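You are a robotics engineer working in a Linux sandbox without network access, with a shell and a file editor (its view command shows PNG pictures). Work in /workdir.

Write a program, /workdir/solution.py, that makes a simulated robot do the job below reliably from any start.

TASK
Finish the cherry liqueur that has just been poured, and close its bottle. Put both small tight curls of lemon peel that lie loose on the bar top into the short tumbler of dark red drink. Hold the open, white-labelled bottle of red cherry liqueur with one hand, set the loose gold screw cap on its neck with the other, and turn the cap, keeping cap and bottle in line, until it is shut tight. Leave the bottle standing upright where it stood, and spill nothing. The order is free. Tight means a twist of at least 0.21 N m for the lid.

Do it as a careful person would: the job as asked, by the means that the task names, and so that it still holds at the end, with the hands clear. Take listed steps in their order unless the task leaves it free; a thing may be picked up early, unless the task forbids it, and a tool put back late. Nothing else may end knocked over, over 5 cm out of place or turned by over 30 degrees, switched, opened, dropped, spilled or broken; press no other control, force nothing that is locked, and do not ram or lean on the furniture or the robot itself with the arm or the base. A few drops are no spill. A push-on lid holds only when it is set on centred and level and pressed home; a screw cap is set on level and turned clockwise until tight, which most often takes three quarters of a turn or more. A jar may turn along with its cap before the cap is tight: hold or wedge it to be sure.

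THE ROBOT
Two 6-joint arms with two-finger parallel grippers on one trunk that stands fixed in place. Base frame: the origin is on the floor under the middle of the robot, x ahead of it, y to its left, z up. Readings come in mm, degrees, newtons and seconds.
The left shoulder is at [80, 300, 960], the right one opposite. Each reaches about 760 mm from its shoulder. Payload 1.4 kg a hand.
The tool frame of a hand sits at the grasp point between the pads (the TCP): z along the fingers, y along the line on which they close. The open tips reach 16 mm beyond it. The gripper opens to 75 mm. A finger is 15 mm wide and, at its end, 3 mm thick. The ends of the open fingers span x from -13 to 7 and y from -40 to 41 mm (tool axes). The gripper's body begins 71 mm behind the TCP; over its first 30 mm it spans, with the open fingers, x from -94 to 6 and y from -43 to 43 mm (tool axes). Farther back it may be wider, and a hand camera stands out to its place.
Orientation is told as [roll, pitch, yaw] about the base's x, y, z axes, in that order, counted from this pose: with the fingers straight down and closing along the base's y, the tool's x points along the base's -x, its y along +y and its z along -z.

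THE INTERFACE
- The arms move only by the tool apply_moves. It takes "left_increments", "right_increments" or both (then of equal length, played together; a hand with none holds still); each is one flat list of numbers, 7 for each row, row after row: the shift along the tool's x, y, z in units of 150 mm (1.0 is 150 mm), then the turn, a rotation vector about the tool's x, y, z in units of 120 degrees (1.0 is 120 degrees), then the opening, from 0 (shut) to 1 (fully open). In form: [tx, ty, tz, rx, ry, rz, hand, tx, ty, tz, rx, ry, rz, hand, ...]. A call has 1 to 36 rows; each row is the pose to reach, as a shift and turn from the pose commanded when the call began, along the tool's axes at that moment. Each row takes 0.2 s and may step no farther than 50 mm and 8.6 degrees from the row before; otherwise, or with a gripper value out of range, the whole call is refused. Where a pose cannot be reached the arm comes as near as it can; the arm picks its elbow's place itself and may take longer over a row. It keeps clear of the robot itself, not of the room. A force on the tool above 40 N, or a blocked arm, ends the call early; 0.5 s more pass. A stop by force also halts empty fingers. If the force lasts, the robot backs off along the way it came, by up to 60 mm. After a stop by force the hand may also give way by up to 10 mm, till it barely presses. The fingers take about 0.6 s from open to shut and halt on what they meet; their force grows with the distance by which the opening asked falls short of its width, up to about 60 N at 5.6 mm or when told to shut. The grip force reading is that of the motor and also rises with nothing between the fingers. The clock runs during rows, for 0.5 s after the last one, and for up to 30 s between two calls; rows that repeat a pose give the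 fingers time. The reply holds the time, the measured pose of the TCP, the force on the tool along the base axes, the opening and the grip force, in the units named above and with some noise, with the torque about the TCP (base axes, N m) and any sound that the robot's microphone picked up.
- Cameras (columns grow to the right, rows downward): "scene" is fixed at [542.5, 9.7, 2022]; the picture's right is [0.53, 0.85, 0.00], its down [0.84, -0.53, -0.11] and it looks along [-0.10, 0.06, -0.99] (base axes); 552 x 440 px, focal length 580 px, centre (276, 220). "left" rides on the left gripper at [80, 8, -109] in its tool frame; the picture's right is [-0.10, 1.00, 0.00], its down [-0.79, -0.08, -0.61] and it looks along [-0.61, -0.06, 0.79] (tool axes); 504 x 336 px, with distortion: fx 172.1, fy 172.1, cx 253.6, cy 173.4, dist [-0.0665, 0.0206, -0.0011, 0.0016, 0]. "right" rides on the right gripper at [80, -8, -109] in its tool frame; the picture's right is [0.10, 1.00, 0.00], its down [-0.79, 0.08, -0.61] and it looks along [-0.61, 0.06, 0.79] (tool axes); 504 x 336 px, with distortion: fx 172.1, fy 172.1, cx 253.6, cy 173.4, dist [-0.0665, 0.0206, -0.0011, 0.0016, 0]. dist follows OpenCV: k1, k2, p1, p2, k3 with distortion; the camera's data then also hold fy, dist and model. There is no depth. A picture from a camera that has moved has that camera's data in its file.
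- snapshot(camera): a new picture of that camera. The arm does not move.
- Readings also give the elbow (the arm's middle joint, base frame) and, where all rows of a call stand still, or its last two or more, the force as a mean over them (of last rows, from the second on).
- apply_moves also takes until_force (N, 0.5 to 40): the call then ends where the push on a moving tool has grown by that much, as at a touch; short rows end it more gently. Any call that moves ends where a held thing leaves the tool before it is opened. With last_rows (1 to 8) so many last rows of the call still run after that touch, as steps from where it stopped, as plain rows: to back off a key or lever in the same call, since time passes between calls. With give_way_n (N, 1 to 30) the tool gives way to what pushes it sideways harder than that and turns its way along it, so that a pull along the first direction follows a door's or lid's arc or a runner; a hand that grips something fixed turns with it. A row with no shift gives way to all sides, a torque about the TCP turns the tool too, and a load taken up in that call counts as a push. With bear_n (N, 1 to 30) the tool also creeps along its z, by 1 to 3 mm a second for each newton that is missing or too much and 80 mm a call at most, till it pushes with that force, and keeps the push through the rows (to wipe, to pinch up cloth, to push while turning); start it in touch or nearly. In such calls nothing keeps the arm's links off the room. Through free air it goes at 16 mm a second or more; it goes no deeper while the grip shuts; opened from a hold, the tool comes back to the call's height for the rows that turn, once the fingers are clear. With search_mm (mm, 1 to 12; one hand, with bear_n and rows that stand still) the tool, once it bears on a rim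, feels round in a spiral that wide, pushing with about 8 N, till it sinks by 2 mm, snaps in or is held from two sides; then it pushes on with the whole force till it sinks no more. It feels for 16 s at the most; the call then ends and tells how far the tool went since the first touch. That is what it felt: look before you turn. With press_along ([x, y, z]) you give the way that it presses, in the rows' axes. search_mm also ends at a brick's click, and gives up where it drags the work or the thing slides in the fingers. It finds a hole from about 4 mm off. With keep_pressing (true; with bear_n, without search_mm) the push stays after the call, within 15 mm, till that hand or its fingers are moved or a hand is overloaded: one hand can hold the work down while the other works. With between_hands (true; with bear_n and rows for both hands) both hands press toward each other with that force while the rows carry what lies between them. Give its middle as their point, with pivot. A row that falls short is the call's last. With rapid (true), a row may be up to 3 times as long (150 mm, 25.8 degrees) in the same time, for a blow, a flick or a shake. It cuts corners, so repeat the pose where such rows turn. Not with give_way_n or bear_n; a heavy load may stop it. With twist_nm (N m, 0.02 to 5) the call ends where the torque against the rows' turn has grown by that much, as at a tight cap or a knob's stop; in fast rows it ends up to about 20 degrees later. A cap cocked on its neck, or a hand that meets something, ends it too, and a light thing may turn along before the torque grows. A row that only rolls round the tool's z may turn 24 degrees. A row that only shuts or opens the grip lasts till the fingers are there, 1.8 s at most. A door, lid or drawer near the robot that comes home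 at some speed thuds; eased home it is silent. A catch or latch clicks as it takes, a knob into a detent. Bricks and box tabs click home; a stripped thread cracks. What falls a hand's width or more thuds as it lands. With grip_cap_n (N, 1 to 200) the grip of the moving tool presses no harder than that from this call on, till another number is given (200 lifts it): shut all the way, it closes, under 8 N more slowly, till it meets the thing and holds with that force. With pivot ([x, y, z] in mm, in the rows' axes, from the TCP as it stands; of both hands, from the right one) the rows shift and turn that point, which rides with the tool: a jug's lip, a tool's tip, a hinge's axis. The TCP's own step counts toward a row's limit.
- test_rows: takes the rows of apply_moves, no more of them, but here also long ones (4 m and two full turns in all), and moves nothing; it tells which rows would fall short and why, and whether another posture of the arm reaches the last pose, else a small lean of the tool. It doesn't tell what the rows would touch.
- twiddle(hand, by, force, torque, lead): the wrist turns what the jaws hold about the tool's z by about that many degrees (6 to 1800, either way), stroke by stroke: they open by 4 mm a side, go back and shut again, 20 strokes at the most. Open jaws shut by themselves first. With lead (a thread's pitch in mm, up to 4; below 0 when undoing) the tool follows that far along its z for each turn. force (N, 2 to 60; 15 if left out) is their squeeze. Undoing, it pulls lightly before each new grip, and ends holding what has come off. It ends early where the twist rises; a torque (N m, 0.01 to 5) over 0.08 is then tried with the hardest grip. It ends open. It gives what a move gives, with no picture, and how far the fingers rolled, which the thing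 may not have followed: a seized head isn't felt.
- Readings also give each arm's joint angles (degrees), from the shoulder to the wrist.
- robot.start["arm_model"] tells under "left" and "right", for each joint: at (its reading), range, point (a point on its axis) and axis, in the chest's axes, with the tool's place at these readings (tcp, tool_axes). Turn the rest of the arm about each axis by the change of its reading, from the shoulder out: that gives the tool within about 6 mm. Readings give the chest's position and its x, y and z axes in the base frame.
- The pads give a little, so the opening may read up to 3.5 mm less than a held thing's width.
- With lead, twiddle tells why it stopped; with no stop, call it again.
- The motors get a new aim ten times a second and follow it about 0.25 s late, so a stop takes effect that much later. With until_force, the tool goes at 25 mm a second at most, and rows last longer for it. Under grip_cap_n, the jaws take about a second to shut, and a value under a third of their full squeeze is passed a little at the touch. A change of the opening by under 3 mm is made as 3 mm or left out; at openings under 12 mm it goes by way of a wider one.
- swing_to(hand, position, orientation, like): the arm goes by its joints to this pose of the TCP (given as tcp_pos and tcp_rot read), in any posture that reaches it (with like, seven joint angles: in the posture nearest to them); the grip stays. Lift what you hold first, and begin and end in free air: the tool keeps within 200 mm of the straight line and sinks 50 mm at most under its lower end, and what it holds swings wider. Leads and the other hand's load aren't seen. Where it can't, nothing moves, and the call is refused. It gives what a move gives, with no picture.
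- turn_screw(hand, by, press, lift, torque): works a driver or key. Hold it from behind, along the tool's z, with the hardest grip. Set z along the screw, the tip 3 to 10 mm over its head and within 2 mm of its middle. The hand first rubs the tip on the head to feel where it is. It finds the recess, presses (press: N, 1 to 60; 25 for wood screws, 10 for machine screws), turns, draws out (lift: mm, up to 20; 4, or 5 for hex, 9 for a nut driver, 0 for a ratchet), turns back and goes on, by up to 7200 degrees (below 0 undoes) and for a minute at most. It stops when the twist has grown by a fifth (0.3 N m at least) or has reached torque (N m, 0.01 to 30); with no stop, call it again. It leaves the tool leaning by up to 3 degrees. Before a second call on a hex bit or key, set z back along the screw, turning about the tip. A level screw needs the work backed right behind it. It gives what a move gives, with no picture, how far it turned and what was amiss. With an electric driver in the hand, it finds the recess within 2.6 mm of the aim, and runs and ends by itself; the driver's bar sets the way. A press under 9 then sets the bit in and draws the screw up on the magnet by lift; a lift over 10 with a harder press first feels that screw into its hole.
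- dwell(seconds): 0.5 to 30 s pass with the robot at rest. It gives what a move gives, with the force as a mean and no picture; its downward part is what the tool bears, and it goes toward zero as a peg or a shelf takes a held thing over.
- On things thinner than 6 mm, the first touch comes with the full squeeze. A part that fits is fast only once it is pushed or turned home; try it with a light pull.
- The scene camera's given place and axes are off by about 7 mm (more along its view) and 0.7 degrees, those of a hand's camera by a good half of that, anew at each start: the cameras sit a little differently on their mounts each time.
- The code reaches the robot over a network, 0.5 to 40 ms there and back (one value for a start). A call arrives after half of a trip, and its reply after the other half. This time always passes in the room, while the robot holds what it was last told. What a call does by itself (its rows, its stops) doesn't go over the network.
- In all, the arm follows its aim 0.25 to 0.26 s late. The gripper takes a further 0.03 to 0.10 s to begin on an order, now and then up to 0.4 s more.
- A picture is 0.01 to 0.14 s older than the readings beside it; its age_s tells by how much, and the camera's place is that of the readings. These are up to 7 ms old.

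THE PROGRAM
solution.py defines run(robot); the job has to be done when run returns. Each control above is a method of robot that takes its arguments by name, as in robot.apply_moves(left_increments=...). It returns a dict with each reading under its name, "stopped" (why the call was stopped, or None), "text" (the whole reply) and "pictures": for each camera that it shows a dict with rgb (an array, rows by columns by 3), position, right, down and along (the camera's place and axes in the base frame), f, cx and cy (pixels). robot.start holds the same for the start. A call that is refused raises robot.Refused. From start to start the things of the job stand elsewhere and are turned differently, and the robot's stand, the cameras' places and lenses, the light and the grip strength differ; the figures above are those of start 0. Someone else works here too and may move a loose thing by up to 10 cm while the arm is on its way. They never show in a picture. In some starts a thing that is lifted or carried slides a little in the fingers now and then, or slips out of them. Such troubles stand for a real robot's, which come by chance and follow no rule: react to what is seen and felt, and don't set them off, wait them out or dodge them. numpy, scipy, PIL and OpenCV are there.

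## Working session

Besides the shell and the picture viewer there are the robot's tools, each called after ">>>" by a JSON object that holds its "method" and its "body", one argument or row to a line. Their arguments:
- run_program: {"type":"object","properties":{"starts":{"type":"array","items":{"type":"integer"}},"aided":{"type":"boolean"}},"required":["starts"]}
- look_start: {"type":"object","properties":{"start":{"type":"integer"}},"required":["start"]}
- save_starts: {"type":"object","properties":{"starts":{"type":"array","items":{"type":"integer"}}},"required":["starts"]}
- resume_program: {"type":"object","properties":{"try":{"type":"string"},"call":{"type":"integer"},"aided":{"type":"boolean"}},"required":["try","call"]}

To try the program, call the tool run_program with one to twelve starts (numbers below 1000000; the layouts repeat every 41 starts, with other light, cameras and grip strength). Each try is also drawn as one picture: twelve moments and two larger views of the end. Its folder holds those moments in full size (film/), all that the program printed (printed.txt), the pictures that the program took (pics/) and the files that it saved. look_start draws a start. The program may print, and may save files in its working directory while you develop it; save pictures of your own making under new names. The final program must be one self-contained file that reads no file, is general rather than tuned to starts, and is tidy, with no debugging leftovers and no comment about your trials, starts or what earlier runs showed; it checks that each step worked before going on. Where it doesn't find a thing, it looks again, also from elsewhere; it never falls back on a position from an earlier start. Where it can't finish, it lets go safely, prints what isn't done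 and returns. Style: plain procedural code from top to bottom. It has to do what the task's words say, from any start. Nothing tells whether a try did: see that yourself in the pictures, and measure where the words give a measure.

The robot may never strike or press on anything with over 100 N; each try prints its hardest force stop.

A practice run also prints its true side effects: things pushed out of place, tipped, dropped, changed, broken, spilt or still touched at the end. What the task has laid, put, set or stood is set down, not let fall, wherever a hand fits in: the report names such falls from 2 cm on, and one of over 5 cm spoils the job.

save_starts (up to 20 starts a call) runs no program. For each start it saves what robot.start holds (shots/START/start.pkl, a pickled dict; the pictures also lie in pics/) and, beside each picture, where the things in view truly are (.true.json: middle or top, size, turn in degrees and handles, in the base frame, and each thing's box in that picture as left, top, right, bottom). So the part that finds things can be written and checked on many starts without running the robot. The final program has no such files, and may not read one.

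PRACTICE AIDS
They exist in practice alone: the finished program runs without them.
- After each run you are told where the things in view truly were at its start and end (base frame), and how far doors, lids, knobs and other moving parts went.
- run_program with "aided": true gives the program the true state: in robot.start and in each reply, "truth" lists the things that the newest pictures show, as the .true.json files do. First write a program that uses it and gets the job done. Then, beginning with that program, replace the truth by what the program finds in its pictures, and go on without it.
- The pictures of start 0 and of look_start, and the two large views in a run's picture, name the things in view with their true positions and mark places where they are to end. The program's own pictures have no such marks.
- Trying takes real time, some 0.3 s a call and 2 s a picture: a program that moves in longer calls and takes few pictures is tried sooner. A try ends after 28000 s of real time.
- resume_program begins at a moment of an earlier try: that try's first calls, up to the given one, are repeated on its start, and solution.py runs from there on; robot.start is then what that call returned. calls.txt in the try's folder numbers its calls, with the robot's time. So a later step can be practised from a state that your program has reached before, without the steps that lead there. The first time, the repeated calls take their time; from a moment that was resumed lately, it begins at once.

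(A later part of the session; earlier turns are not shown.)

```bash
cd /workdir/dev; cat p8_*.py p9_*.py
```

```text
# ------------------------------------------------------------ picking, placing

def move(hand, path, step=40.0):
    stopped = follow(hand, path, step)
    require(not stopped, f"the {hand} hand was stopped: {stopped}")


def come_near(plan):
    """Go to the start of a planned approach."""
    require(plan is not NO_PLAN, "no way was found for the hand")
    world["last_goal"] = plan["hand"], plan["path"][-1]
    require(travel(plan["hand"], plan["path"][0]), f"the {plan['hand']} hand did not get through")


def reach(plan):
    """Follow a planned approach and settle at its end."""
    come_near(plan)
    hand = plan["hand"]
    arms[hand]["way_out"] = tool_pose(hand, plan["path"][0])[0]
    move(hand, plan["path"], step=12)
    require(not settle(hand, plan["path"][-1]), f"the {hand} hand met something")


def withdraw(hand):
    """Take the hand back out of the place where it has been working."""
    goal, arms[hand]["way_out"] = arms[hand]["way_out"], None
    if goal is not None:
        path = straight(hand, goal)
        if len(path):
            follow(hand, path, step=15)


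def leave_neck(hand):
    """Open the fingers that hold the neck, or the cap on it, and draw them back where there is most room."""
    release(hand, NECK_OPENING)
    place, axes = tool_pose(hand, aimed_joints(hand))
    slopes = np.array([0.0, 25, 50, 75])
    goals = place - 65 * (turn(2, heading(axes[:, 2])) @ turn(1, slopes))[..., 0]
    paths = solve_joints(hand, np.linspace(place, goals, 5, axis=1)[:, 1:], axes)
    best, _ = choose(hand, paths, 0.02 * slopes, NECK_OPENING, -50, 30)
    arms[hand]["way_out"] = goals[best or 0]
    withdraw(hand)


def width(hand):
    return world["reply"][hand + "_gripper_width"]


def holds(hand):
    """Whether the fingers are as far apart as their load should keep them."""
    _, least, most = GRIPS[arms[hand]["load"].split()[0]]
    return least < width(hand) < most


def grasp(hand, name, force=None):
    arms[hand]["load"] = name
    set_grip(hand, 0, force or GRIPS[name.split()[0]][0])
    require(holds(hand), f"the fingers missed the {name}")


def release(hand, opening):
    set_grip(hand, opening)
    arms[hand]["load"] = arms[hand]["source"] = None


def look_closely(plan, name):
    """Locate a curl or the cap from the start of a planned approach or, if that gives no good view, from nearby."""
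    hand = plan["hand"]
    goal = None if has_view(hand, plan["path"][0], name) else plan_look(hand, name, plan["yaw"])
    if goal is None or not travel(hand, goal):
        come_near(plan)
    return locate(name, take_view(hand))


def pick(hand, name, planner):
    """Grip a curl or the cap as planner(place) finds best, once a close look agrees with the plan."""
    for _ in range(3):
        plan = planner(world["things"][name])
        require(plan is not NO_PLAN, f"the {name} is out of reach")
        set_grip(hand, plan["opening"])
        shift, turned = look_closely(plan, name)
        if length(shift) < 12 and turned < 15:
            break
    require(length(shift) < 12, f"the {name} is seen in a new place at each look")
    places, axes = tool_pose(hand, plan["path"])
    path = solve_joints(hand, places + shift, axes)
    if in_range(hand, path).all():
        plan = {**plan, "path": path}
    else:
        plan = cheapest([planner(world["things"][name]), {**plan, "cost": 1000}])
    reach(plan)
    grasp(hand, name)
    arms[hand]["source"] = plan, world["things"].pop(name)


def check_hold(hand):
    require(holds(hand), f"the {arms[hand]['load']} slipped out of the fingers")


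def lift_load(hand):
    withdraw(hand)
    check_hold(hand)


def set_down(hand, spot, opening):
    check_hold(hand)
    world["things"][arms[hand]["load"]] = spot
    release(hand, opening)
    withdraw(hand)


def put(plan, spot):
    reach(plan)
    set_down(plan["hand"], spot, plan["opening"])


def relay(plan, name):
    """Move a small thing to the planned spot, where it is easier to take."""
    hand = plan["hand"]
    park(OTHER[hand])
    if name == "cap":
        pick(hand, name, lambda place: plan_pinch(hand, name, place, [plan["pitch"]]))
        lift_load(hand)
        put(plan_pinch(hand, name, plan["spot"], [plan["pitch"]]), plan["spot"])
    else:
        pick(hand, name, lambda place: plan_curl_pinch(hand, name, place))
        lift_load(hand)
        put(plan_pinch(hand, name, plan["spot"]), plan["spot"])


def let_go():
    """Put back what the hands still carry, open them and draw them out of the work."""
    for hand in sorted(HANDS, key=lambda hand: arms[hand]["load"] == "bottle"):
        arm = arms[hand]
        source, arm["source"] = arm["source"], None
        if source and holds(hand):
            withdraw(hand)
            put(*source)
        elif arm["load"] and true_pose(hand)[0][2] > BAR_Z + 150:
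            leave_neck(hand)
        else:
            if arm["load"]:
                release(hand, CURL_OPENING)
            withdraw(hand)


# ------------------------------------------------------------------ the curls

def loose_curls():
    return [name for name in world["things"] if name.startswith("curl")]


def plan_curl(name):
    """The pinch on a curl by a hand that also reaches the tumbler, or else a move to a better spot."""
    releases = {hand: plan_release(hand, 34, ignore=(OTHER[hand],))["cost"] for hand in HANDS}

    def best_pinch(place):
        pinches = [plan_curl_pinch(hand, name, place, ignore=(OTHER[hand],))
                   for hand in HANDS if releases[hand] < np.inf]
        return cheapest([{**pinch, "cost": pinch["cost"] + releases[pinch["hand"]],
                          "risk": pinch["cost"] + strain(pinch["path"][-1])}
                         for pinch in pinches if pinch is not NO_PLAN])

    direct = best_pinch(world["things"][name])
    return direct if direct is not NO_PLAN else plan_relay(name, (60, 110), best_pinch)


def is_handy(name):
    """Whether a curl lies so that one hand can take it surely and bring it to the tumbler."""
    return plan_curl(name).get("risk", np.inf) < 30


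def stroke(plan, name):
    """Roll a curl nearer between the bar and the shut fingers."""
    hand, place = plan["hand"], world["things"][name]
    start, axes = tool_pose(hand, plan["path"][-1])
    above = plan["path"][-1] - [0, 1, 0, 0, 0, 0]
    world["strokes"] += 1
    reach({**plan, "path": [*plan["path"][:-1], above]})
    rolled = (start + axes @ FINGERTIP - place) @ direction(plan["yaw"]) - 4
    end = start - rolled * (direction(plan["yaw"]) + axes[:, 2])
    path = solve_joints(hand, np.linspace(start - 4 * UP, end + UP, 20), axes)
    path = np.vstack([np.linspace(above, path[0], 8)[1:], path])
    arms[hand]["way_out"] = end + 35 * UP
    move(hand, path + aimed_joints(hand) - above + rocking(np.full(len(path), 0.3)))
    withdraw(hand)
    world["things"][name] = place - rolled * direction(plan["yaw"])


def rake(name):
    """Bring a curl nearer, stroke by stroke, till it is handy or there is no more room."""
    while world["strokes"] < MOST_STROKES:
        plan = cheapest([plan_rake(hand, name) for hand in HANDS])
        if plan is NO_PLAN:
            return
        hand = plan["hand"]
        park(OTHER[hand])
        set_grip(hand, 0, GRIPS["curl"][0])
        look_closely(plan, name)
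        plan = plan_rake(hand, name)
        if plan is NO_PLAN or is_handy(name):
            return
        stroke(plan, name)


def drag(hand, name):
    """Draw the pinched curl to where it can be taken across its axis, and let go. Tells whether there was a way."""
    plan = plan_drag(*arms[hand]["source"], world["curl_axes"][name])
    if plan is NO_PLAN:
        return False
    world["drags"] += 1
    path = spaced(hand, np.vstack([aimed_joints(hand), plan["path"]]), 8)
    move(hand, path + rocking(np.full(len(path), 0.5)))
    end, axes = tool_pose(hand, path[-1])
    arms[hand]["way_out"] = end + 50 * UP
    shake(hand, solve_joints(hand, end - DRAG_LIFT * UP, axes))
    world["curl_axes"][name] = plan["axis"]
    set_down(hand, plan["spot"], CURL_OPENING)
    return True


def add_curl(hand, name):
    """Lower a curl into the tumbler; if it is only held by its ends, first bring it round for a better grip."""
    park(OTHER[hand])
    pick(hand, name, lambda place: plan_curl_pinch(hand, name, place))
    if width(hand) > 2 * CURL_RADIUS + 2 and world["drags"] < MOST_DRAGS and drag(hand, name):
        return
    lift_load(hand)
    plan = plan_release(hand, width(hand) + 10)
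    come_near(plan)
    confirm("tumbler", OTHER[hand])
    check_hold(hand)
    world["curls_added"] += 1
    reach(plan)
    release(hand, plan["opening"])
    shake(hand, aimed_joints(hand))
    withdraw(hand)


def add_curls():
    require(loose_curls(), "a curl is not in sight")
    while loose_curls():
        name = min(loose_curls(), key=lambda name: plan_curl(name)["cost"])
        if not is_handy(name):
            rake(name)
        plan = plan_curl(name)
        require(plan is not NO_PLAN, "a curl is out of reach")
        if "spot" in plan:
            return relay(plan, name)
        add_curl(plan["hand"], name)


# ----------------------------------------------------------------- the bottle

def take_neck(plan):
    require(plan is not NO_PLAN, "the bottle cannot be held")
    hand = plan["hand"]
    park(OTHER[hand])
    set_grip(hand, NECK_OPENING)
    come_near(plan)
    confirm("bottle", OTHER[hand])
    reach(plan)
    grasp(hand, "bottle")


def carry_bottle(spot, twist):
    """Lift the bottle a little and stand it on spot, turned by about twist.

    The soft arm is aimed as much higher as the weight pulls it down. It must not come
    to rest so far from its aim, so the whole way is one call.
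    """
    start = world["things"]["bottle"]
    plan = cheapest([plan_carry(hand, spot, twist) for hand in HANDS])
    take_neck(plan)
    hand = plan["hand"]
    if world["home"] is None:
        world["home"] = start
    rows = np.arange(1, 35)
    borne = np.clip(np.minimum(rows, 34 - rows) / 6, 0, 1)
    share = np.clip((rows - 7) / 19, 0, 1)
    yaws = plan["yaw"] + share * (plan["end_yaw"] - plan["yaw"])
    line = carry_line(hand, carry_way(start, spot, plan["bulge"], share), yaws,
                      plan["pitch"] + CARRY_TILT * borne, CARRY_LIFT * borne)
    trim = aimed_joints(hand) - plan["path"][-1]
    first_yaw = true_yaw(hand)
    stopped = follow(hand, line + trim + sag(hand, line, BOTTLE_WEIGHT * borne[:, None]) + rocking(0.5 * borne), 45)
    world["bottle_turn"] += true_yaw(hand) - first_yaw
    require(holds(hand) and not stopped, "the bottle slipped in the fingers")
    shake(hand, aimed_joints(hand))
    world["things"]["bottle"] = spot
    leave_neck(hand)


def return_bottle():
    carry_bottle(world["home"], -world["bottle_turn"])


# -------------------------------------------------------------------- the cap

def cap_middle(hand):
    place, axes = true_pose(hand)
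    return place + axes @ CAP_POINT


def cap_height(hand):
    return cap_middle(hand)[2] - BAR_Z


def seek_neck(hand, neck, yaw, pitch, aside):
    """Rest the cap on the rim, off its middle, and feel round in a spiral. Tells whether it sank over the neck."""
    def pose(place, height):
        joints = turning_poses(hand, place, yaw, pitch, height)
        return joints + trim - sag(hand, joints, CAP_PRESS)

    start = neck + aside * direction(yaw)
    above = turning_poses(hand, start, yaw, pitch, HOVER_HEIGHT)
    require(not settle(hand, above), "the cap met something")
    trim = aimed_joints(hand) - above
    way_down = np.linspace(above + trim, pose(start, RIM_HEIGHT), 22)
    move(hand, np.vstack([way_down, way_down[[-1] * 6]]) + rocking(np.full(28, 0.6)))
    rim = cap_height(hand)
    for part in np.arange(1, 181).reshape(-1, 12) / 36:
        spiral = neck + (3.6 * np.sqrt(part) + 1.2 * part)[:, None] * direction(560 * part ** 0.75)
        move(hand, pose(spiral, rim) + rocking(np.ones(12)))
        if cap_height(hand) < rim - 3:
            for _ in range(2):
                shake(hand, pose(cap_middle(hand), rim - 10))
            if cap_height(hand) < rim - 10:
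                return True
    return False


def lift_cap(hand, yaw, pitch):
    """Raise the cap straight off the neck. Tells whether it came; the thread may have caught it."""
    place, height = cap_middle(hand), cap_height(hand)
    for _ in range(2):
        shake(hand, turning_poses(hand, place, yaw, pitch, height + 30))
    return cap_height(hand) > height + 15


def seat_cap(hand, neck, yaw, pitch):
    """Set the cap on the neck, and return the neck's place as felt."""
    seated = any(seek_neck(hand, neck, yaw, pitch, aside) or not lift_cap(hand, yaw, pitch) for aside in (8, -8))
    require(seated, "the cap did not find the neck")
    check_hold(hand)
    arms[hand]["source"] = None
    return at_height(cap_middle(hand), 0)


def twist_between(turner):
    """The clockwise twist that the turner puts on the cap and the other hand bears."""
    reply = world["reply"]
    return (reply[turner + "_moment"][2] - reply[OTHER[turner] + "_moment"][2]) / 2


def tighten_cap(hand, neck, yaws, pitch):
    """Turn the cap stroke by stroke, till it has withstood the full twist in two grips running."""
    def pose(yaw, height):
        return turning_poses(hand, neck, yaw, pitch, height)

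    free, tight_grips, turned = [], 0, 0.0
    while tight_grips < 2:
        require(turned < 1000, "the cap turns without getting tight")
        release(hand, CAP_OPENING - 8)
        move(hand, pose(np.linspace(true_yaw(hand), yaws[0], 8), SEATED_HEIGHT))
        settle(hand, pose(yaws[0], SEATED_HEIGHT - 1))
        trim = aimed_joints(hand) - pose(yaws[0], SEATED_HEIGHT - 1)
        grasp(hand, "cap", force=200)
        hard = 0
        for yaw in np.arange(yaws[0] - 10, yaws[-1] - 1, -10):
            move(hand, pose(np.linspace(yaw + 10, yaw, 4)[1:], SEATED_HEIGHT - 4) + trim)
            require(holds(hand) and holds(OTHER[hand]), "a hand lost its hold")
            turned += 10
            if len(free) < 6:
                free.append(twist_between(hand))
            twist = twist_between(hand) - np.median(free)
            hard = hard + 1 + (twist > 1.4 * TIGHT_TWIST) if twist > TIGHT_TWIST else 0
            if hard >= 2:
                break
        tight_grips = tight_grips + 1 if hard >= 2 else 0
    world["tight"] = True


def screw_cap_on(station):
    """Hold the bottle where it stands, and with the other hand set the cap on and screw it down."""
    turner, holder, pitch = station["turner"], OTHER[station["turner"]], station["pitch"]
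    take_neck(station["hold"])
    neck, yaws = station["place"], station["yaws"]
    if "cap" in world["things"]:
        pick(turner, "cap", lambda place: plan_side_grip(turner, place, pitch))
        lift_load(turner)
        yaw, slope = grid(yaws, (60, 30, 10))
        plan = plan_approach(turner, at_height(neck, HOVER_HEIGHT), CAP_POINT, (yaw, pitch, 0, slope),
                             0.05 * np.abs(yaw - bearing(turner, neck)) - 0.04 * slope, 32, 5, 12, distance=50.0)
        reach(plan)
        check_hold(turner)
        neck = seat_cap(turner, neck, plan["yaw"], pitch)
    else:
        yaw, slope = grid(yaws, (60, 30, 10))
        set_grip(turner, CAP_OPENING)
        reach(plan_approach(turner, at_height(neck, SEATED_HEIGHT), CAP_POINT, (yaw, pitch, 0, slope),
                            0.1 * np.abs(yaw - np.median(yaws)), CAP_OPENING, 3, 10))
    tighten_cap(turner, neck, yaws, pitch)
    leave_neck(turner)
    leave_neck(holder)


def close_bottle():
    require("cap" in world["things"] or world["capped"], "the cap is not in sight")
    station = plan_capping()
    require(station is not NO_PLAN, "no way was found to cap the bottle")
    if station["place"] is not world["things"]["bottle"]:
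        return carry_bottle(station["place"], 0)
    fetch = plan_cap_fetch(station)
    if "spot" in fetch:
        relay(fetch, "cap")
    screw_cap_on(station)


# -------------------------------------------------------------------- the job

def look_round():
    for hand in HANDS:
        park(hand)
        set_grip(hand, FULL_OPENING)
    views = survey()
    if not world["calibrated"]:
        learn_cameras(views)
    find_things(views)


def undone():
    """The steps that are still to do by the last look round, each with what is amiss."""
    steps = {}
    if loose_curls() or world["curls_added"] < 2 or not world["afloat"]:
        steps[add_curls] = "the curls are not both in the drink"
    if not (world["capped"] and world["tight"]):
        steps[close_bottle] = "the cap is not on tight"
    if world["home"] is not None and length(world["things"]["bottle"] - world["home"]) > 20:
        steps[return_bottle] = "the bottle is not back in its place"
    return steps


def attempt(step):
    """Run a step and tell whether it went through; if not, note the pose at which it failed."""
    world["last_goal"] = None
    try:
        step()
        return True
    except (RuntimeError, ValueError, world["robot"].Refused) as trouble:
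        print("Trouble:", trouble)
        if world["last_goal"] is not None:
            hand, pose = world["last_goal"]
            arms[hand]["setbacks"].append(pose)
        return False


def run(robot):
    begin(robot)
    world["bar_heading"], world["bar_edge"] = find_bar(take_view("scene"))
    for hand in HANDS:
        leave_start(hand)
    tried = []
    for _ in range(MOST_ROUNDS):
        if attempt(let_go) and attempt(look_round):
            steps = [step for step in undone() if tried.count(step) < MOST_TRIES]
            if not steps:
                break
            tried.append(steps[0])
            attempt(steps[0])
    attempt(let_go)
    print("Not done: " + "; ".join(undone().values()) if undone() else "Done.")
```

>>> {"method": "run_program", "body": {
  "starts": [615,616,617,618,619,620,621,622,623,624,625,626],
  "aided": false
}}

```text
start 615: the program ran to its end; ended at 530 s after 262 calls; force stops 0; side effects: none; picture: runs/073_start615/film.png
truly, at the start (base frame, mm): lemon twist middle [514.0, -29.0, 928.0], turned -52.0 degrees; tumbler middle [639.0, -68.0, 966.0], turned 12.0 degrees; lemon twist middle [449.0, 137.0, 928.0], turned -115.0 degrees; liqueur bottle middle [554.0, 59.0, 1046.0], turned 72.0 degrees; lid middle [500.0, 250.0, 931.0], turned 90.0 degrees; middle bar drawer middle [553.0, -200.0, 771.0], slid to 0.0 (shut 0.0, open 320.0); left bar drawer middle [553.0, 490.0, 771.0], slid to 0.0 (shut 0.0, open 320.0); lemon juice bottle middle [720.0, -406.0, 1014.0], turned 100.0 degrees; lemon juice bottle stopper middle [721.0, -370.0, 1029.0], turned to -157.3 degrees (shut 0.0, open 180.0)
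truly, at the end (base frame, mm): tumbler middle [639.0, -68.0, 966.0], turned 12.0 degrees; liqueur bottle middle [552.0, 62.0, 1046.0], turned 61.0 degrees; left bar drawer middle [553.0, 490.0, 771.0], slid to 0.0 (shut 0.0, open 320.0)
truly, parts that move: middle bar drawer slides from 0 (shut) to 320 (open) mm: 0 at the start, 0 to 0 on the way, 0 at the end; left bar drawer slides from 0 (shut) to 320 (open) mm: 0 at the start, 0 to 0 on the way, 0 at the end; lemon juice bottle stopper turns from 0 (shut) to 180 (open) degrees: -157.3 at the start, -157.3 to -157.3 on the way, -157.3 at the end; lemon juice bottle lever turns from 0 (shut) to 135 (open) degrees: 24.3 at the start, 24.3 to 24.3 on the way, 24.3 at the end; lemon juice bottle bail turns from 0 (shut) to 170 (open) degrees: 168.1 at the start, 168.1 to 168.1 on the way, 168.1 at the end; honey syrup bottle lever turns from 0 (shut) to 135 (open) degrees: 25 at the start, 25 to 25 on the way, 25 at the end; honey syrup bottle stopper turns from 0 (shut) to 180 (open) degrees: -63.8 at the start, -63.8 to -63.8 on the way, -63.8 at the end; honey syrup bottle bail turns from 0 (shut) to 170 (open) degrees: 160.2 at the start, 160.2 to 160.2 on the way, 160.2 at the end
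Done.

start 616: the program ran to its end; ended at 690 s after 347 calls; force stops 0; side effects: none; picture: runs/073_start616/film.png
truly, at the start (base frame, mm): lemon twist middle [571.0, -168.0, 928.0], turned -95.0 degrees; tumbler middle [740.0, -7.0, 966.0], turned 16.0 degrees; lemon twist middle [542.0, -75.0, 928.0], turned -40.0 degrees; liqueur bottle middle [668.0, 123.0, 1046.0], turned -35.0 degrees; lid middle [600.0, 300.0, 931.0], turned 90.0 degrees; middle bar drawer middle [653.0, -150.0, 771.0], slid to 0.0 (shut 0.0, open 320.0); left bar drawer middle [653.0, 540.0, 771.0], slid to 0.0 (shut 0.0, open 320.0); lemon juice bottle middle [820.0, -356.0, 1014.0], turned 100.0 degrees
truly, at the end (base frame, mm): tumbler middle [740.0, -7.0, 966.0], turned 16.0 degrees; liqueur bottle middle [665.0, 118.0, 1046.0], turned -36.0 degrees; lid middle [665.0, 118.0, 1165.0], turned 158.0 degrees
truly, parts that move: middle bar drawer slides from 0 (shut) to 320 (open) mm: 0 at the start, 0 to 0 on the way, 0 at the end; left bar drawer slides from 0 (shut) to 320 (open) mm: 0 at the start, 0 to 0 on the way, 0 at the end; lemon juice bottle stopper turns from 0 (shut) to 180 (open) degrees: -157.3 at the start, -157.3 to -157.3 on the way, -157.3 at the end; lemon juice bottle bail turns from 0 (shut) to 170 (open) degrees: 168.1 at the start, 168.1 to 168.1 on the way, 168.1 at the end; lemon juice bottle lever turns from 0 (shut) to 135 (open) degrees: 24.3 at the start, 24.3 to 24.3 on the way, 24.3 at the end; honey syrup bottle lever turns from 0 (shut) to 135 (open) degrees: 25 at the start, 25 to 25 on the way, 25 at the end; honey syrup bottle bail turns from 0 (shut) to 170 (open) degrees: 160.2 at the start, 160.2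 to 160.2 on the way, 160.2 at the end; empty swing-top bottle lever turns from 0 (shut) to 135 (open) degrees: -0 at the start, -0 to -0 on the way, -0 at the end
Done.

start 617: the program ran to its end; ended at 520 s after 263 calls; force stops 0; side effects: none; picture: runs/073_start617/film.png
truly, at the start (base frame, mm): lemon twist middle [595.0, -90.0, 928.0], turned 52.0 degrees; tumbler middle [676.0, 70.0, 966.0], turned -16.0 degrees; lemon twist middle [534.0, -1.0, 928.0], turned 50.0 degrees; liqueur bottle middle [519.0, 116.0, 1046.0], turned -9.0 degrees; lid middle [600.0, 300.0, 931.0], turned 90.0 degrees; middle bar drawer middle [653.0, -150.0, 771.0], slid to 0.0 (shut 0.0, open 320.0); left bar drawer middle [653.0, 540.0, 771.0], slid to 0.0 (shut 0.0, open 320.0); lemon juice bottle middle [820.0, -356.0, 1014.0], turned 100.0 degrees
truly, at the end (base frame, mm): tumbler middle [676.0, 70.0, 966.0], turned -15.0 degrees; liqueur bottle middle [520.0, 117.0, 1046.0], turned -7.0 degrees; lid middle [520.0, 117.0, 1165.0], turned 156.0 degrees
truly, parts that move: middle bar drawer slides from 0 (shut) to 320 (open) mm: 0 at the start, 0 to 0 on the way, 0 at the end; left bar drawer slides from 0 (shut) to 320 (open) mm: 0 at the start, 0 to 0 on the way, 0 at the end; empty swing-top bottle lever turns from 0 (shut) to 135 (open) degrees: -0 at the start, -0 to -0 on the way, -0 at the end; lemon juice bottle stopper turns from 0 (shut) to 180 (open) degrees: -157.3 at the start, -157.3 to -157.3 on the way, -157.3 at the end; lemon juice bottle bail turns from 0 (shut) to 170 (open) degrees: 168.1 at the start, 168.1 to 168.1 on the way, 168.1 at the end; lemon juice bottle lever turns from 0 (shut) to 135 (open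) degrees: 24.3 at the start, 24.3 to 24.3 on the way, 24.3 at the end; empty swing-top bottle stopper turns from 0 (shut) to 180 (open) degrees: 0 at the start, 0 to 0 on the way, 0 at the end; empty swing-top bottle bail turns from 0 (shut) to 170 (open) degrees: -0 at the start, -0 to -0 on the way, -0 at the end
Done.

start 618: the program ran to its end; ended at 721 s after 361 calls; force stops 0; side effects: none; picture: runs/073_start618/film.png
truly, at the start (base frame, mm): lemon twist middle [613.0, -75.0, 928.0], turned -78.0 degrees; tumbler middle [757.0, -111.0, 966.0], turned -93.0 degrees; lemon twist middle [624.0, 25.0, 928.0], turned 52.0 degrees; liqueur bottle middle [747.0, 94.0, 1046.0], turned 125.0 degrees; lid middle [650.0, 200.0, 931.0], turned 90.0 degrees; middle bar drawer middle [703.0, -250.0, 771.0], slid to 0.0 (shut 0.0, open 320.0); left bar drawer middle [703.0, 440.0, 771.0], slid to 0.0 (shut 0.0, open 320.0)
truly, at the end (base frame, mm): lemon twist middle [737.0, -110.0, 940.0], turned 141.0 degrees; tumbler middle [757.0, -111.0, 966.0], turned -93.0 degrees; liqueur bottle middle [746.0, 93.0, 1046.0], turned 123.0 degrees; left bar drawer middle [703.0, 440.0, 771.0], slid to 0.0 (shut 0.0, open 320.0); middle bar drawer middle [703.0, -250.0, 771.0], slid to 0.0 (shut 0.0, open 320.0)
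truly, parts that move: middle bar drawer slides from 0 (shut) to 320 (open) mm: 0 at the start, 0 to 0 on the way, 0 at the end; left bar drawer slides from 0 (shut) to 320 (open) mm: 0 at the start, 0 to 0 on the way, 0 at the end; honey syrup bottle lever turns from 0 (shut) to 135 (open) degrees: 25 at the start, 25 to 25 on the way, 25 at the end; lemon juice bottle stopper turns from 0 (shut) to 180 (open) degrees: -157.3 at the start, -157.3 to -157.3 on the way, -157.3 at the end; lemon juice bottle bail turns from 0 (shut) to 170 (open) degrees: 168.1 at the start, 168.1 to 168.1 on the way, 168.1 at the end; honey syrup bottle bail turns from 0 (shut) to 170 (open) degrees: 160.2 at the start, 160.2 to 160.2 on the way, 160.2 at the end; lemon juice bottle lever turns from 0 (shut) to 135 (open) degrees: 24.3 at the start, 24.3 to 24.3 on the way, 24.3 at the end; empty swing-top bottle lever turns from 0 (shut) to 135 (open) degrees: -0 at the start, -0 to -0 on the way, -0 at the end
Done.

start 619: the program ran to its end; ended at 482 s after 241 calls; force stops 0; side effects: none; picture: runs/073_start619/film.png
truly, at the start (base frame, mm): lemon twist middle [593.0, -254.0, 928.0], turned -56.0 degrees; tumbler middle [428.0, -237.0, 966.0], turned 171.0 degrees; lemon twist middle [525.0, -149.0, 928.0], turned -46.0 degrees; liqueur bottle middle [427.0, -37.0, 1046.0], turned 87.0 degrees; lid middle [500.0, 150.0, 931.0], turned 90.0 degrees; left bar drawer middle [553.0, 390.0, 771.0], slid to 0.0 (shut 0.0, open 320.0); middle bar drawer middle [553.0, -300.0, 771.0], slid to 0.0 (shut 0.0, open 320.0)
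truly, at the end (base frame, mm): tumbler middle [428.0, -237.0, 966.0], turned 171.0 degrees; liqueur bottle middle [426.0, -36.0, 1046.0], turned 81.0 degrees; lid middle [426.0, -36.0, 1165.0], turned 151.0 degrees; left bar drawer middle [553.0, 390.0, 771.0], slid to 0.0 (shut 0.0, open 320.0); middle bar drawer middle [553.0, -300.0, 771.0], slid to 0.0 (shut 0.0, open 320.0)
truly, parts that move: left bar drawer slides from 0 (shut) to 320 (open) mm: 0 at the start, 0 to 0 on the way, 0 at the end; middle bar drawer slides from 0 (shut) to 320 (open) mm: 0 at the start, 0 to 0 on the way, 0 at the end; lemon juice bottle stopper turns from 0 (shut) to 180 (open) degrees: -157.3 at the start, -157.3 to -157.3 on the way, -157.3 at the end; lemon juice bottle bail turns from 0 (shut) to 170 (open) degrees: 168.1 at the start, 168.1 to 168.1 on the way, 168.1 at the end; honey syrup bottle bail turns from 0 (shut) to 170 (open) degrees: 160.2 at the start, 160.2 to 160.2 on the way, 160.2 at the end; lemon juice bottle lever turns from 0 (shut) to 135 (open) degrees: 24.3 at the start, 24.3 to 24.3 on the way, 24.3 at the end; honey syrup bottle stopper turns from 0 (shut) to 180 (open) degrees: -63.8 at the start, -63.8 to -63.8 on the way, -63.8 at the end; honey syrup bottle lever turns from 0 (shut) to 135 (open) degrees: 25 at the start, 25 to 25 on the way, 25 at the end
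Done.

start 620: the program ran to its end; ended at 787 s after 410 calls; force stops 0; side effects: none; picture: runs/073_start620/film.png
truly, at the start (base frame, mm): lemon twist middle [493.0, -255.0, 928.0], turned -5.0 degrees; tumbler middle [493.0, -92.0, 966.0], turned -132.0 degrees; lemon twist middle [546.0, 1.0, 928.0], turned -39.0 degrees; liqueur bottle middle [668.0, 7.0, 1046.0], turned 86.0 degrees; lid middle [500.0, 250.0, 931.0], turned 90.0 degrees; middle bar drawer middle [553.0, -200.0, 771.0], slid to 0.0 (shut 0.0, open 320.0); left bar drawer middle [553.0, 490.0, 771.0], slid to 0.0 (shut 0.0, open 320.0); lemon juice bottle middle [720.0, -406.0, 1014.0], turned 100.0 degrees; lemon juice bottle stopper middle [721.0, -370.0, 1029.0], turned to -157.3 degrees (shut 0.0, open 180.0)
truly, at the end (base frame, mm): tumbler middle [493.0, -92.0, 966.0], turned -132.0 degrees; lemon twist middle [491.0, -69.0, 943.0], turned 28.0 degrees; liqueur bottle middle [668.0, 7.0, 1046.0], turned 86.0 degrees; lid middle [500.0, 250.0, 931.0], turned 90.0 degrees; left bar drawer middle [553.0, 490.0, 771.0], slid to 0.0 (shut 0.0, open 320.0)
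truly, parts that move: middle bar drawer slides from 0 (shut) to 320 (open) mm: 0 at the start, 0 to 0 on the way, 0 at the end; left bar drawer slides from 0 (shut) to 320 (open) mm: 0 at the start, 0 to 0 on the way, 0 at the end; lemon juice bottle stopper turns from 0 (shut) to 180 (open) degrees: -157.3 at the start, -157.3 to -157.3 on the way, -157.3 at the end; lemon juice bottle lever turns from 0 (shut) to 135 (open) degrees: 24.3 at the start, 24.3 to 24.3 on the way, 24.3 at the end; lemon juice bottle bail turns from 0 (shut) to 170 (open) degrees: 168.1 at the start, 168.1 to 168.1 on the way, 168.1 at the end; honey syrup bottle lever turns from 0 (shut) to 135 (open) degrees: 25 at the start, 25 to 25 on the way, 25 at the end; honey syrup bottle bail turns from 0 (shut) to 170 (open) degrees: 160.2 at the start, 160.2 to 160.2 on the way, 160.2 at the end; honey syrup bottle stopper turns from 0 (shut) to 180 (open) degrees: -63.8 at the start, -63.8 to -63.8 on the way, -63.8 at the end
Trouble: the bottle is no longer where it was
Trouble: the bottle is no longer where it was
Trouble: the bottle is no longer where it was
Trouble: the bottle is no longer where it was
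Trouble: the bottle is no longer where it was
Trouble: the bottle is no longer where it was
Trouble: the bottle is no longer where it was
Trouble: the bottle is no longer where it was
Not done: the cap is not on tight

start 621: the program ran to its end; ended at 768 s after 359 calls; force stops 0; side effects: none; picture: runs/073_start621/film.png
truly, at the start (base frame, mm): lemon twist middle [660.0, -199.0, 928.0], turned 117.0 degrees; tumbler middle [527.0, -108.0, 966.0], turned -19.0 degrees; lemon twist middle [603.0, 60.0, 928.0], turned -57.0 degrees; liqueur bottle middle [533.0, 129.0, 1046.0], turned 54.0 degrees; lid middle [600.0, 300.0, 931.0], turned 90.0 degrees; middle bar drawer middle [653.0, -150.0, 771.0], slid to 0.0 (shut 0.0, open 320.0); left bar drawer middle [653.0, 540.0, 771.0], slid to 0.0 (shut 0.0, open 320.0); lemon juice bottle middle [820.0, -356.0, 1014.0], turned 100.0 degrees; lemon juice bottle stopper middle [821.0, -320.0, 1029.0], turned to -157.3 degrees (shut 0.0, open 180.0)
truly, at the end (base frame, mm): tumbler middle [525.0, -108.0, 966.0], turned -18.0 degrees; liqueur bottle middle [533.0, 130.0, 1046.0], turned 55.0 degrees; lid middle [533.0, 130.0, 1165.0], turned 159.0 degrees
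truly, parts that move: middle bar drawer slides from 0 (shut) to 320 (open) mm: 0 at the start, 0 to 0 on the way, 0 at the end; left bar drawer slides from 0 (shut) to 320 (open) mm: 0 at the start, 0 to 0 on the way, 0 at the end; lemon juice bottle stopper turns from 0 (shut) to 180 (open) degrees: -157.3 at the start, -157.3 to -157.3 on the way, -157.3 at the end; lemon juice bottle bail turns from 0 (shut) to 170 (open) degrees: 168.1 at the start, 168.1 to 168.1 on the way, 168.1 at the end; lemon juice bottle lever turns from 0 (shut) to 135 (open) degrees: 24.3 at the start, 24.3 to 24.3 on the way, 24.3 at the end; honey syrup bottle lever turns from 0 (shut) to 135 (open) degrees: 25 at the start, 25 to 25 on the way, 25 at the end; empty swing-top bottle lever turns from 0 (shut) to 135 (open) degrees: -0 at the start, -0 to -0 on the way, -0 at the end; empty swing-top bottle stopper turns from 0 (shut) to 180 (open) degrees: 0 at the start, 0 to 0 on the way, 0 at the end
Trouble: the right hand was stopped: stopped in row 3 (right hand): the held thing left the tool; the commanded pose is now the measured one
Trouble: the curl 2 slipped out of the fingers
Done.

start 622: the program ran to its end; ended at 579 s after 287 calls; force stops 0; side effects: none; picture: runs/073_start622/film.png
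truly, at the start (base frame, mm): lemon twist middle [548.0, -127.0, 928.0], turned 32.0 degrees; tumbler middle [700.0, -89.0, 966.0], turned 99.0 degrees; lemon twist middle [516.0, -28.0, 928.0], turned 48.0 degrees; liqueur bottle middle [577.0, 19.0, 1046.0], turned 158.0 degrees; lid middle [600.0, 250.0, 931.0], turned 90.0 degrees; middle bar drawer middle [653.0, -200.0, 771.0], slid to 0.0 (shut 0.0, open 320.0); left bar drawer middle [653.0, 490.0, 771.0], slid to 0.0 (shut 0.0, open 320.0); lemon juice bottle middle [820.0, -406.0, 1014.0], turned 100.0 degrees
truly, at the end (base frame, mm): tumbler middle [700.0, -89.0, 966.0], turned 99.0 degrees; liqueur bottle middle [577.0, 21.0, 1046.0], turned 147.0 degrees; lid middle [577.0, 21.0, 1165.0], turned 147.0 degrees; left bar drawer middle [653.0, 490.0, 771.0], slid to 0.0 (shut 0.0, open 320.0)
truly, parts that move: middle bar drawer slides from 0 (shut) to 320 (open) mm: 0 at the start, 0 to 0 on the way, 0 at the end; left bar drawer slides from 0 (shut) to 320 (open) mm: 0 at the start, 0 to 0 on the way, 0 at the end; empty swing-top bottle lever turns from 0 (shut) to 135 (open) degrees: -0 at the start, -0 to -0 on the way, -0 at the end; empty swing-top bottle stopper turns from 0 (shut) to 180 (open) degrees: 0 at the start, 0 to 0 on the way, 0 at the end; empty swing-top bottle bail turns from 0 (shut) to 170 (open) degrees: -0 at the start, -0 to -0 on the way, -0 at the end; lemon juice bottle lever turns from 0 (shut) to 135 (open) degrees: 24.3 at the start, 24.3 to 24.3 on the way, 24.3 at the end; lemon juice bottle bail turns from 0 (shut) to 170 (open) degrees: 168.1 at the start, 168.1 to 168.1 on the way, 168.1 at the end; lemon juice bottle stopper turns from 0 (shut) to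 180 (open) degrees: -157.3 at the start, -157.3 to -157.3 on the way, -157.3 at the end
Trouble: a curl is out of reach
Done.

start 623: the program ran to its end; ended at 504 s after 259 calls; force stops 0; side effects: none; picture: runs/073_start623/film.png
truly, at the start (base frame, mm): lemon twist middle [491.0, -15.0, 928.0], turned -35.0 degrees; tumbler middle [644.0, -48.0, 966.0], turned -39.0 degrees; lemon twist middle [595.0, 55.0, 928.0], turned 155.0 degrees; liqueur bottle middle [549.0, 200.0, 1046.0], turned 12.0 degrees; lid middle [550.0, 300.0, 931.0], turned 90.0 degrees; middle bar drawer middle [603.0, -150.0, 771.0], slid to 0.0 (shut 0.0, open 320.0); left bar drawer middle [603.0, 540.0, 771.0], slid to 0.0 (shut 0.0, open 320.0)
truly, at the end (base frame, mm): tumbler middle [644.0, -48.0, 966.0], turned -39.0 degrees; liqueur bottle middle [549.0, 200.0, 1046.0], turned 12.0 degrees; lid middle [549.0, 200.0, 1165.0], turned 169.0 degrees
truly, parts that move: middle bar drawer slides from 0 (shut) to 320 (open) mm: 0 at the start, 0 to 0 on the way, 0 at the end; left bar drawer slides from 0 (shut) to 320 (open) mm: 0 at the start, 0 to 0 on the way, 0 at the end; lemon juice bottle lever turns from 0 (shut) to 135 (open) degrees: 24.3 at the start, 24.3 to 24.3 on the way, 24.3 at the end; lemon juice bottle bail turns from 0 (shut) to 170 (open) degrees: 168.1 at the start, 168.1 to 168.1 on the way, 168.1 at the end; lemon juice bottle stopper turns from 0 (shut) to 180 (open) degrees: -157.3 at the start, -157.3 to -157.3 on the way, -157.3 at the end; honey syrup bottle lever turns from 0 (shut) to 135 (open) degrees: 25 at the start, 25 to 25 on the way, 25 at the end; honey syrup bottle stopper turns from 0 (shut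) to 180 (open) degrees: -63.8 at the start, -63.8 to -63.8 on the way, -63.8 at the end; honey syrup bottle bail turns from 0 (shut) to 170 (open) degrees: 160.2 at the start, 160.2 to 160.2 on the way, 160.2 at the end
Done.

start 624: the program ran to its end; ended at 509 s after 253 calls; force stops 0; side effects: none; picture: runs/073_start624/film.png
truly, at the start (base frame, mm): lemon twist middle [555.0, -192.0, 928.0], turned -159.0 degrees; tumbler middle [691.0, -87.0, 966.0], turned 139.0 degrees; lemon twist middle [557.0, 5.0, 928.0], turned -22.0 degrees; liqueur bottle middle [520.0, 168.0, 1046.0], turned -142.0 degrees; middle bar drawer middle [653.0, -200.0, 771.0], slid to 0.0 (shut 0.0, open 320.0); left bar drawer middle [653.0, 490.0, 771.0], slid to 0.0 (shut 0.0, open 320.0); lemon juice bottle middle [820.0, -406.0, 1014.0], turned 100.0 degrees
truly, at the end (base frame, mm): tumbler middle [691.0, -87.0, 966.0], turned 139.0 degrees; liqueur bottle middle [519.0, 169.0, 1046.0], turned -143.0 degrees; lid middle [519.0, 169.0, 1165.0], turned 172.0 degrees; left bar drawer middle [653.0, 490.0, 771.0], slid to 0.0 (shut 0.0, open 320.0)
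truly, parts that move: middle bar drawer slides from 0 (shut) to 320 (open) mm: 0 at the start, 0 to 0 on the way, 0 at the end; left bar drawer slides from 0 (shut) to 320 (open) mm: 0 at the start, 0 to 0 on the way, 0 at the end; lemon juice bottle stopper turns from 0 (shut) to 180 (open) degrees: -157.3 at the start, -157.3 to -157.3 on the way, -157.3 at the end; lemon juice bottle bail turns from 0 (shut) to 170 (open) degrees: 168.1 at the start, 168.1 to 168.1 on the way, 168.1 at the end; lemon juice bottle lever turns from 0 (shut) to 135 (open) degrees: 24.3 at the start, 24.3 to 24.3 on the way, 24.3 at the end; honey syrup bottle lever turns from 0 (shut) to 135 (open) degrees: 25 at the start, 25 to 25 on the way, 25 at the end; honey syrup bottle bail turns from 0 (shut) to 170 (open) degrees: 160.2 at the start, 160.2 to 160.2 on the way, 160.2 at the end; honey syrup bottle stopper turns from 0 (shut) to 180 (open) degrees: -63.8 at the start, -63.8 to -63.8 on the way, -63.8 at the end
Done.

start 625: the program ran to its end; ended at 672 s after 342 calls; force stops 0; side effects: none; picture: runs/073_start625/film.png
truly, at the start (base frame, mm): lemon twist middle [692.0, -269.0, 928.0], turned -20.0 degrees; tumbler middle [688.0, -22.0, 966.0], turned -49.0 degrees; lemon twist middle [602.0, 40.0, 928.0], turned 142.0 degrees; liqueur bottle middle [770.0, 158.0, 1046.0], turned 162.0 degrees; lid middle [650.0, 300.0, 931.0], turned 90.0 degrees; middle bar drawer middle [703.0, -150.0, 771.0], slid to 0.0 (shut 0.0, open 320.0); left bar drawer middle [703.0, 540.0, 771.0], slid to 0.0 (shut 0.0, open 320.0)
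truly, at the end (base frame, mm): lemon twist middle [681.0, -1.0, 940.0], turned 53.0 degrees; tumbler middle [688.0, -22.0, 966.0], turned -49.0 degrees; liqueur bottle middle [770.0, 157.0, 1046.0], turned 155.0 degrees
truly, parts that move: middle bar drawer slides from 0 (shut) to 320 (open) mm: 0 at the start, 0 to 0 on the way, 0 at the end; left bar drawer slides from 0 (shut) to 320 (open) mm: 0 at the start, 0 to 0 on the way, 0 at the end; lemon juice bottle stopper turns from 0 (shut) to 180 (open) degrees: -157.3 at the start, -157.3 to -157.3 on the way, -157.3 at the end; lemon juice bottle bail turns from 0 (shut) to 170 (open) degrees: 168.1 at the start, 168.1 to 168.1 on the way, 168.1 at the end; lemon juice bottle lever turns from 0 (shut) to 135 (open) degrees: 24.3 at the start, 24.3 to 24.3 on the way, 24.3 at the end; honey syrup bottle lever turns from 0 (shut) to 135 (open) degrees: 25 at the start, 25 to 25 on the way, 25 at the end; honey syrup bottle bail turns from 0 (shut) to 170 (open) degrees: 160.2 at the start, 160.2 to 160.2 on the way, 160.2 at the end; honey syrup bottle stopper turns from 0 (shut) to 180 (open) degrees: -63.8 at the start, -63.8 to -63.8 on the way, -63.8 at the end
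Done.

start 626: the program ran to its end; ended at 794 s after 380 calls; force stops 0; side effects: none; picture: runs/073_start626/film.png
truly, at the start (base frame, mm): lemon twist middle [642.0, -239.0, 928.0], turned 3.0 degrees; tumbler middle [747.0, -104.0, 966.0], turned 75.0 degrees; lemon twist middle [583.0, 139.0, 928.0], turned -112.0 degrees; liqueur bottle middle [742.0, 233.0, 1046.0], turned 33.0 degrees; lid middle [600.0, 300.0, 931.0], turned 90.0 degrees; middle bar drawer middle [653.0, -150.0, 771.0], slid to 0.0 (shut 0.0, open 320.0); left bar drawer middle [653.0, 540.0, 771.0], slid to 0.0 (shut 0.0, open 320.0); lemon juice bottle middle [820.0, -356.0, 1014.0], turned 100.0 degrees; lemon juice bottle stopper middle [821.0, -320.0, 1029.0], turned to -157.3 degrees (shut 0.0, open 180.0)
truly, at the end (base frame, mm): tumbler middle [747.0, -104.0, 966.0], turned 75.0 degrees; lemon twist middle [738.0, -96.0, 940.0], turned -172.0 degrees; liqueur bottle middle [742.0, 231.0, 1046.0], turned 29.0 degrees
truly, parts that move: middle bar drawer slides from 0 (shut) to 320 (open) mm: 0 at the start, 0 to 0 on the way, 0 at the end; left bar drawer slides from 0 (shut) to 320 (open) mm: 0 at the start, 0 to 0 on the way, 0 at the end; lemon juice bottle stopper turns from 0 (shut) to 180 (open) degrees: -157.3 at the start, -157.3 to -157.3 on the way, -157.3 at the end; lemon juice bottle bail turns from 0 (shut) to 170 (open) degrees: 168.1 at the start, 168.1 to 168.1 on the way, 168.1 at the end; lemon juice bottle lever turns from 0 (shut) to 135 (open) degrees: 24.3 at the start, 24.3 to 24.3 on the way, 24.3 at the end; honey syrup bottle lever turns from 0 (shut) to 135 (open) degrees: 25 at the start, 25 to 25 on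 the way, 25 at the end; honey syrup bottle stopper turns from 0 (shut) to 180 (open) degrees: -63.8 at the start, -63.8 to -63.8 on the way, -63.8 at the end; honey syrup bottle bail turns from 0 (shut) to 170 (open) degrees: 160.2 at the start, 160.2 to 160.2 on the way, 160.2 at the end
Done.
```

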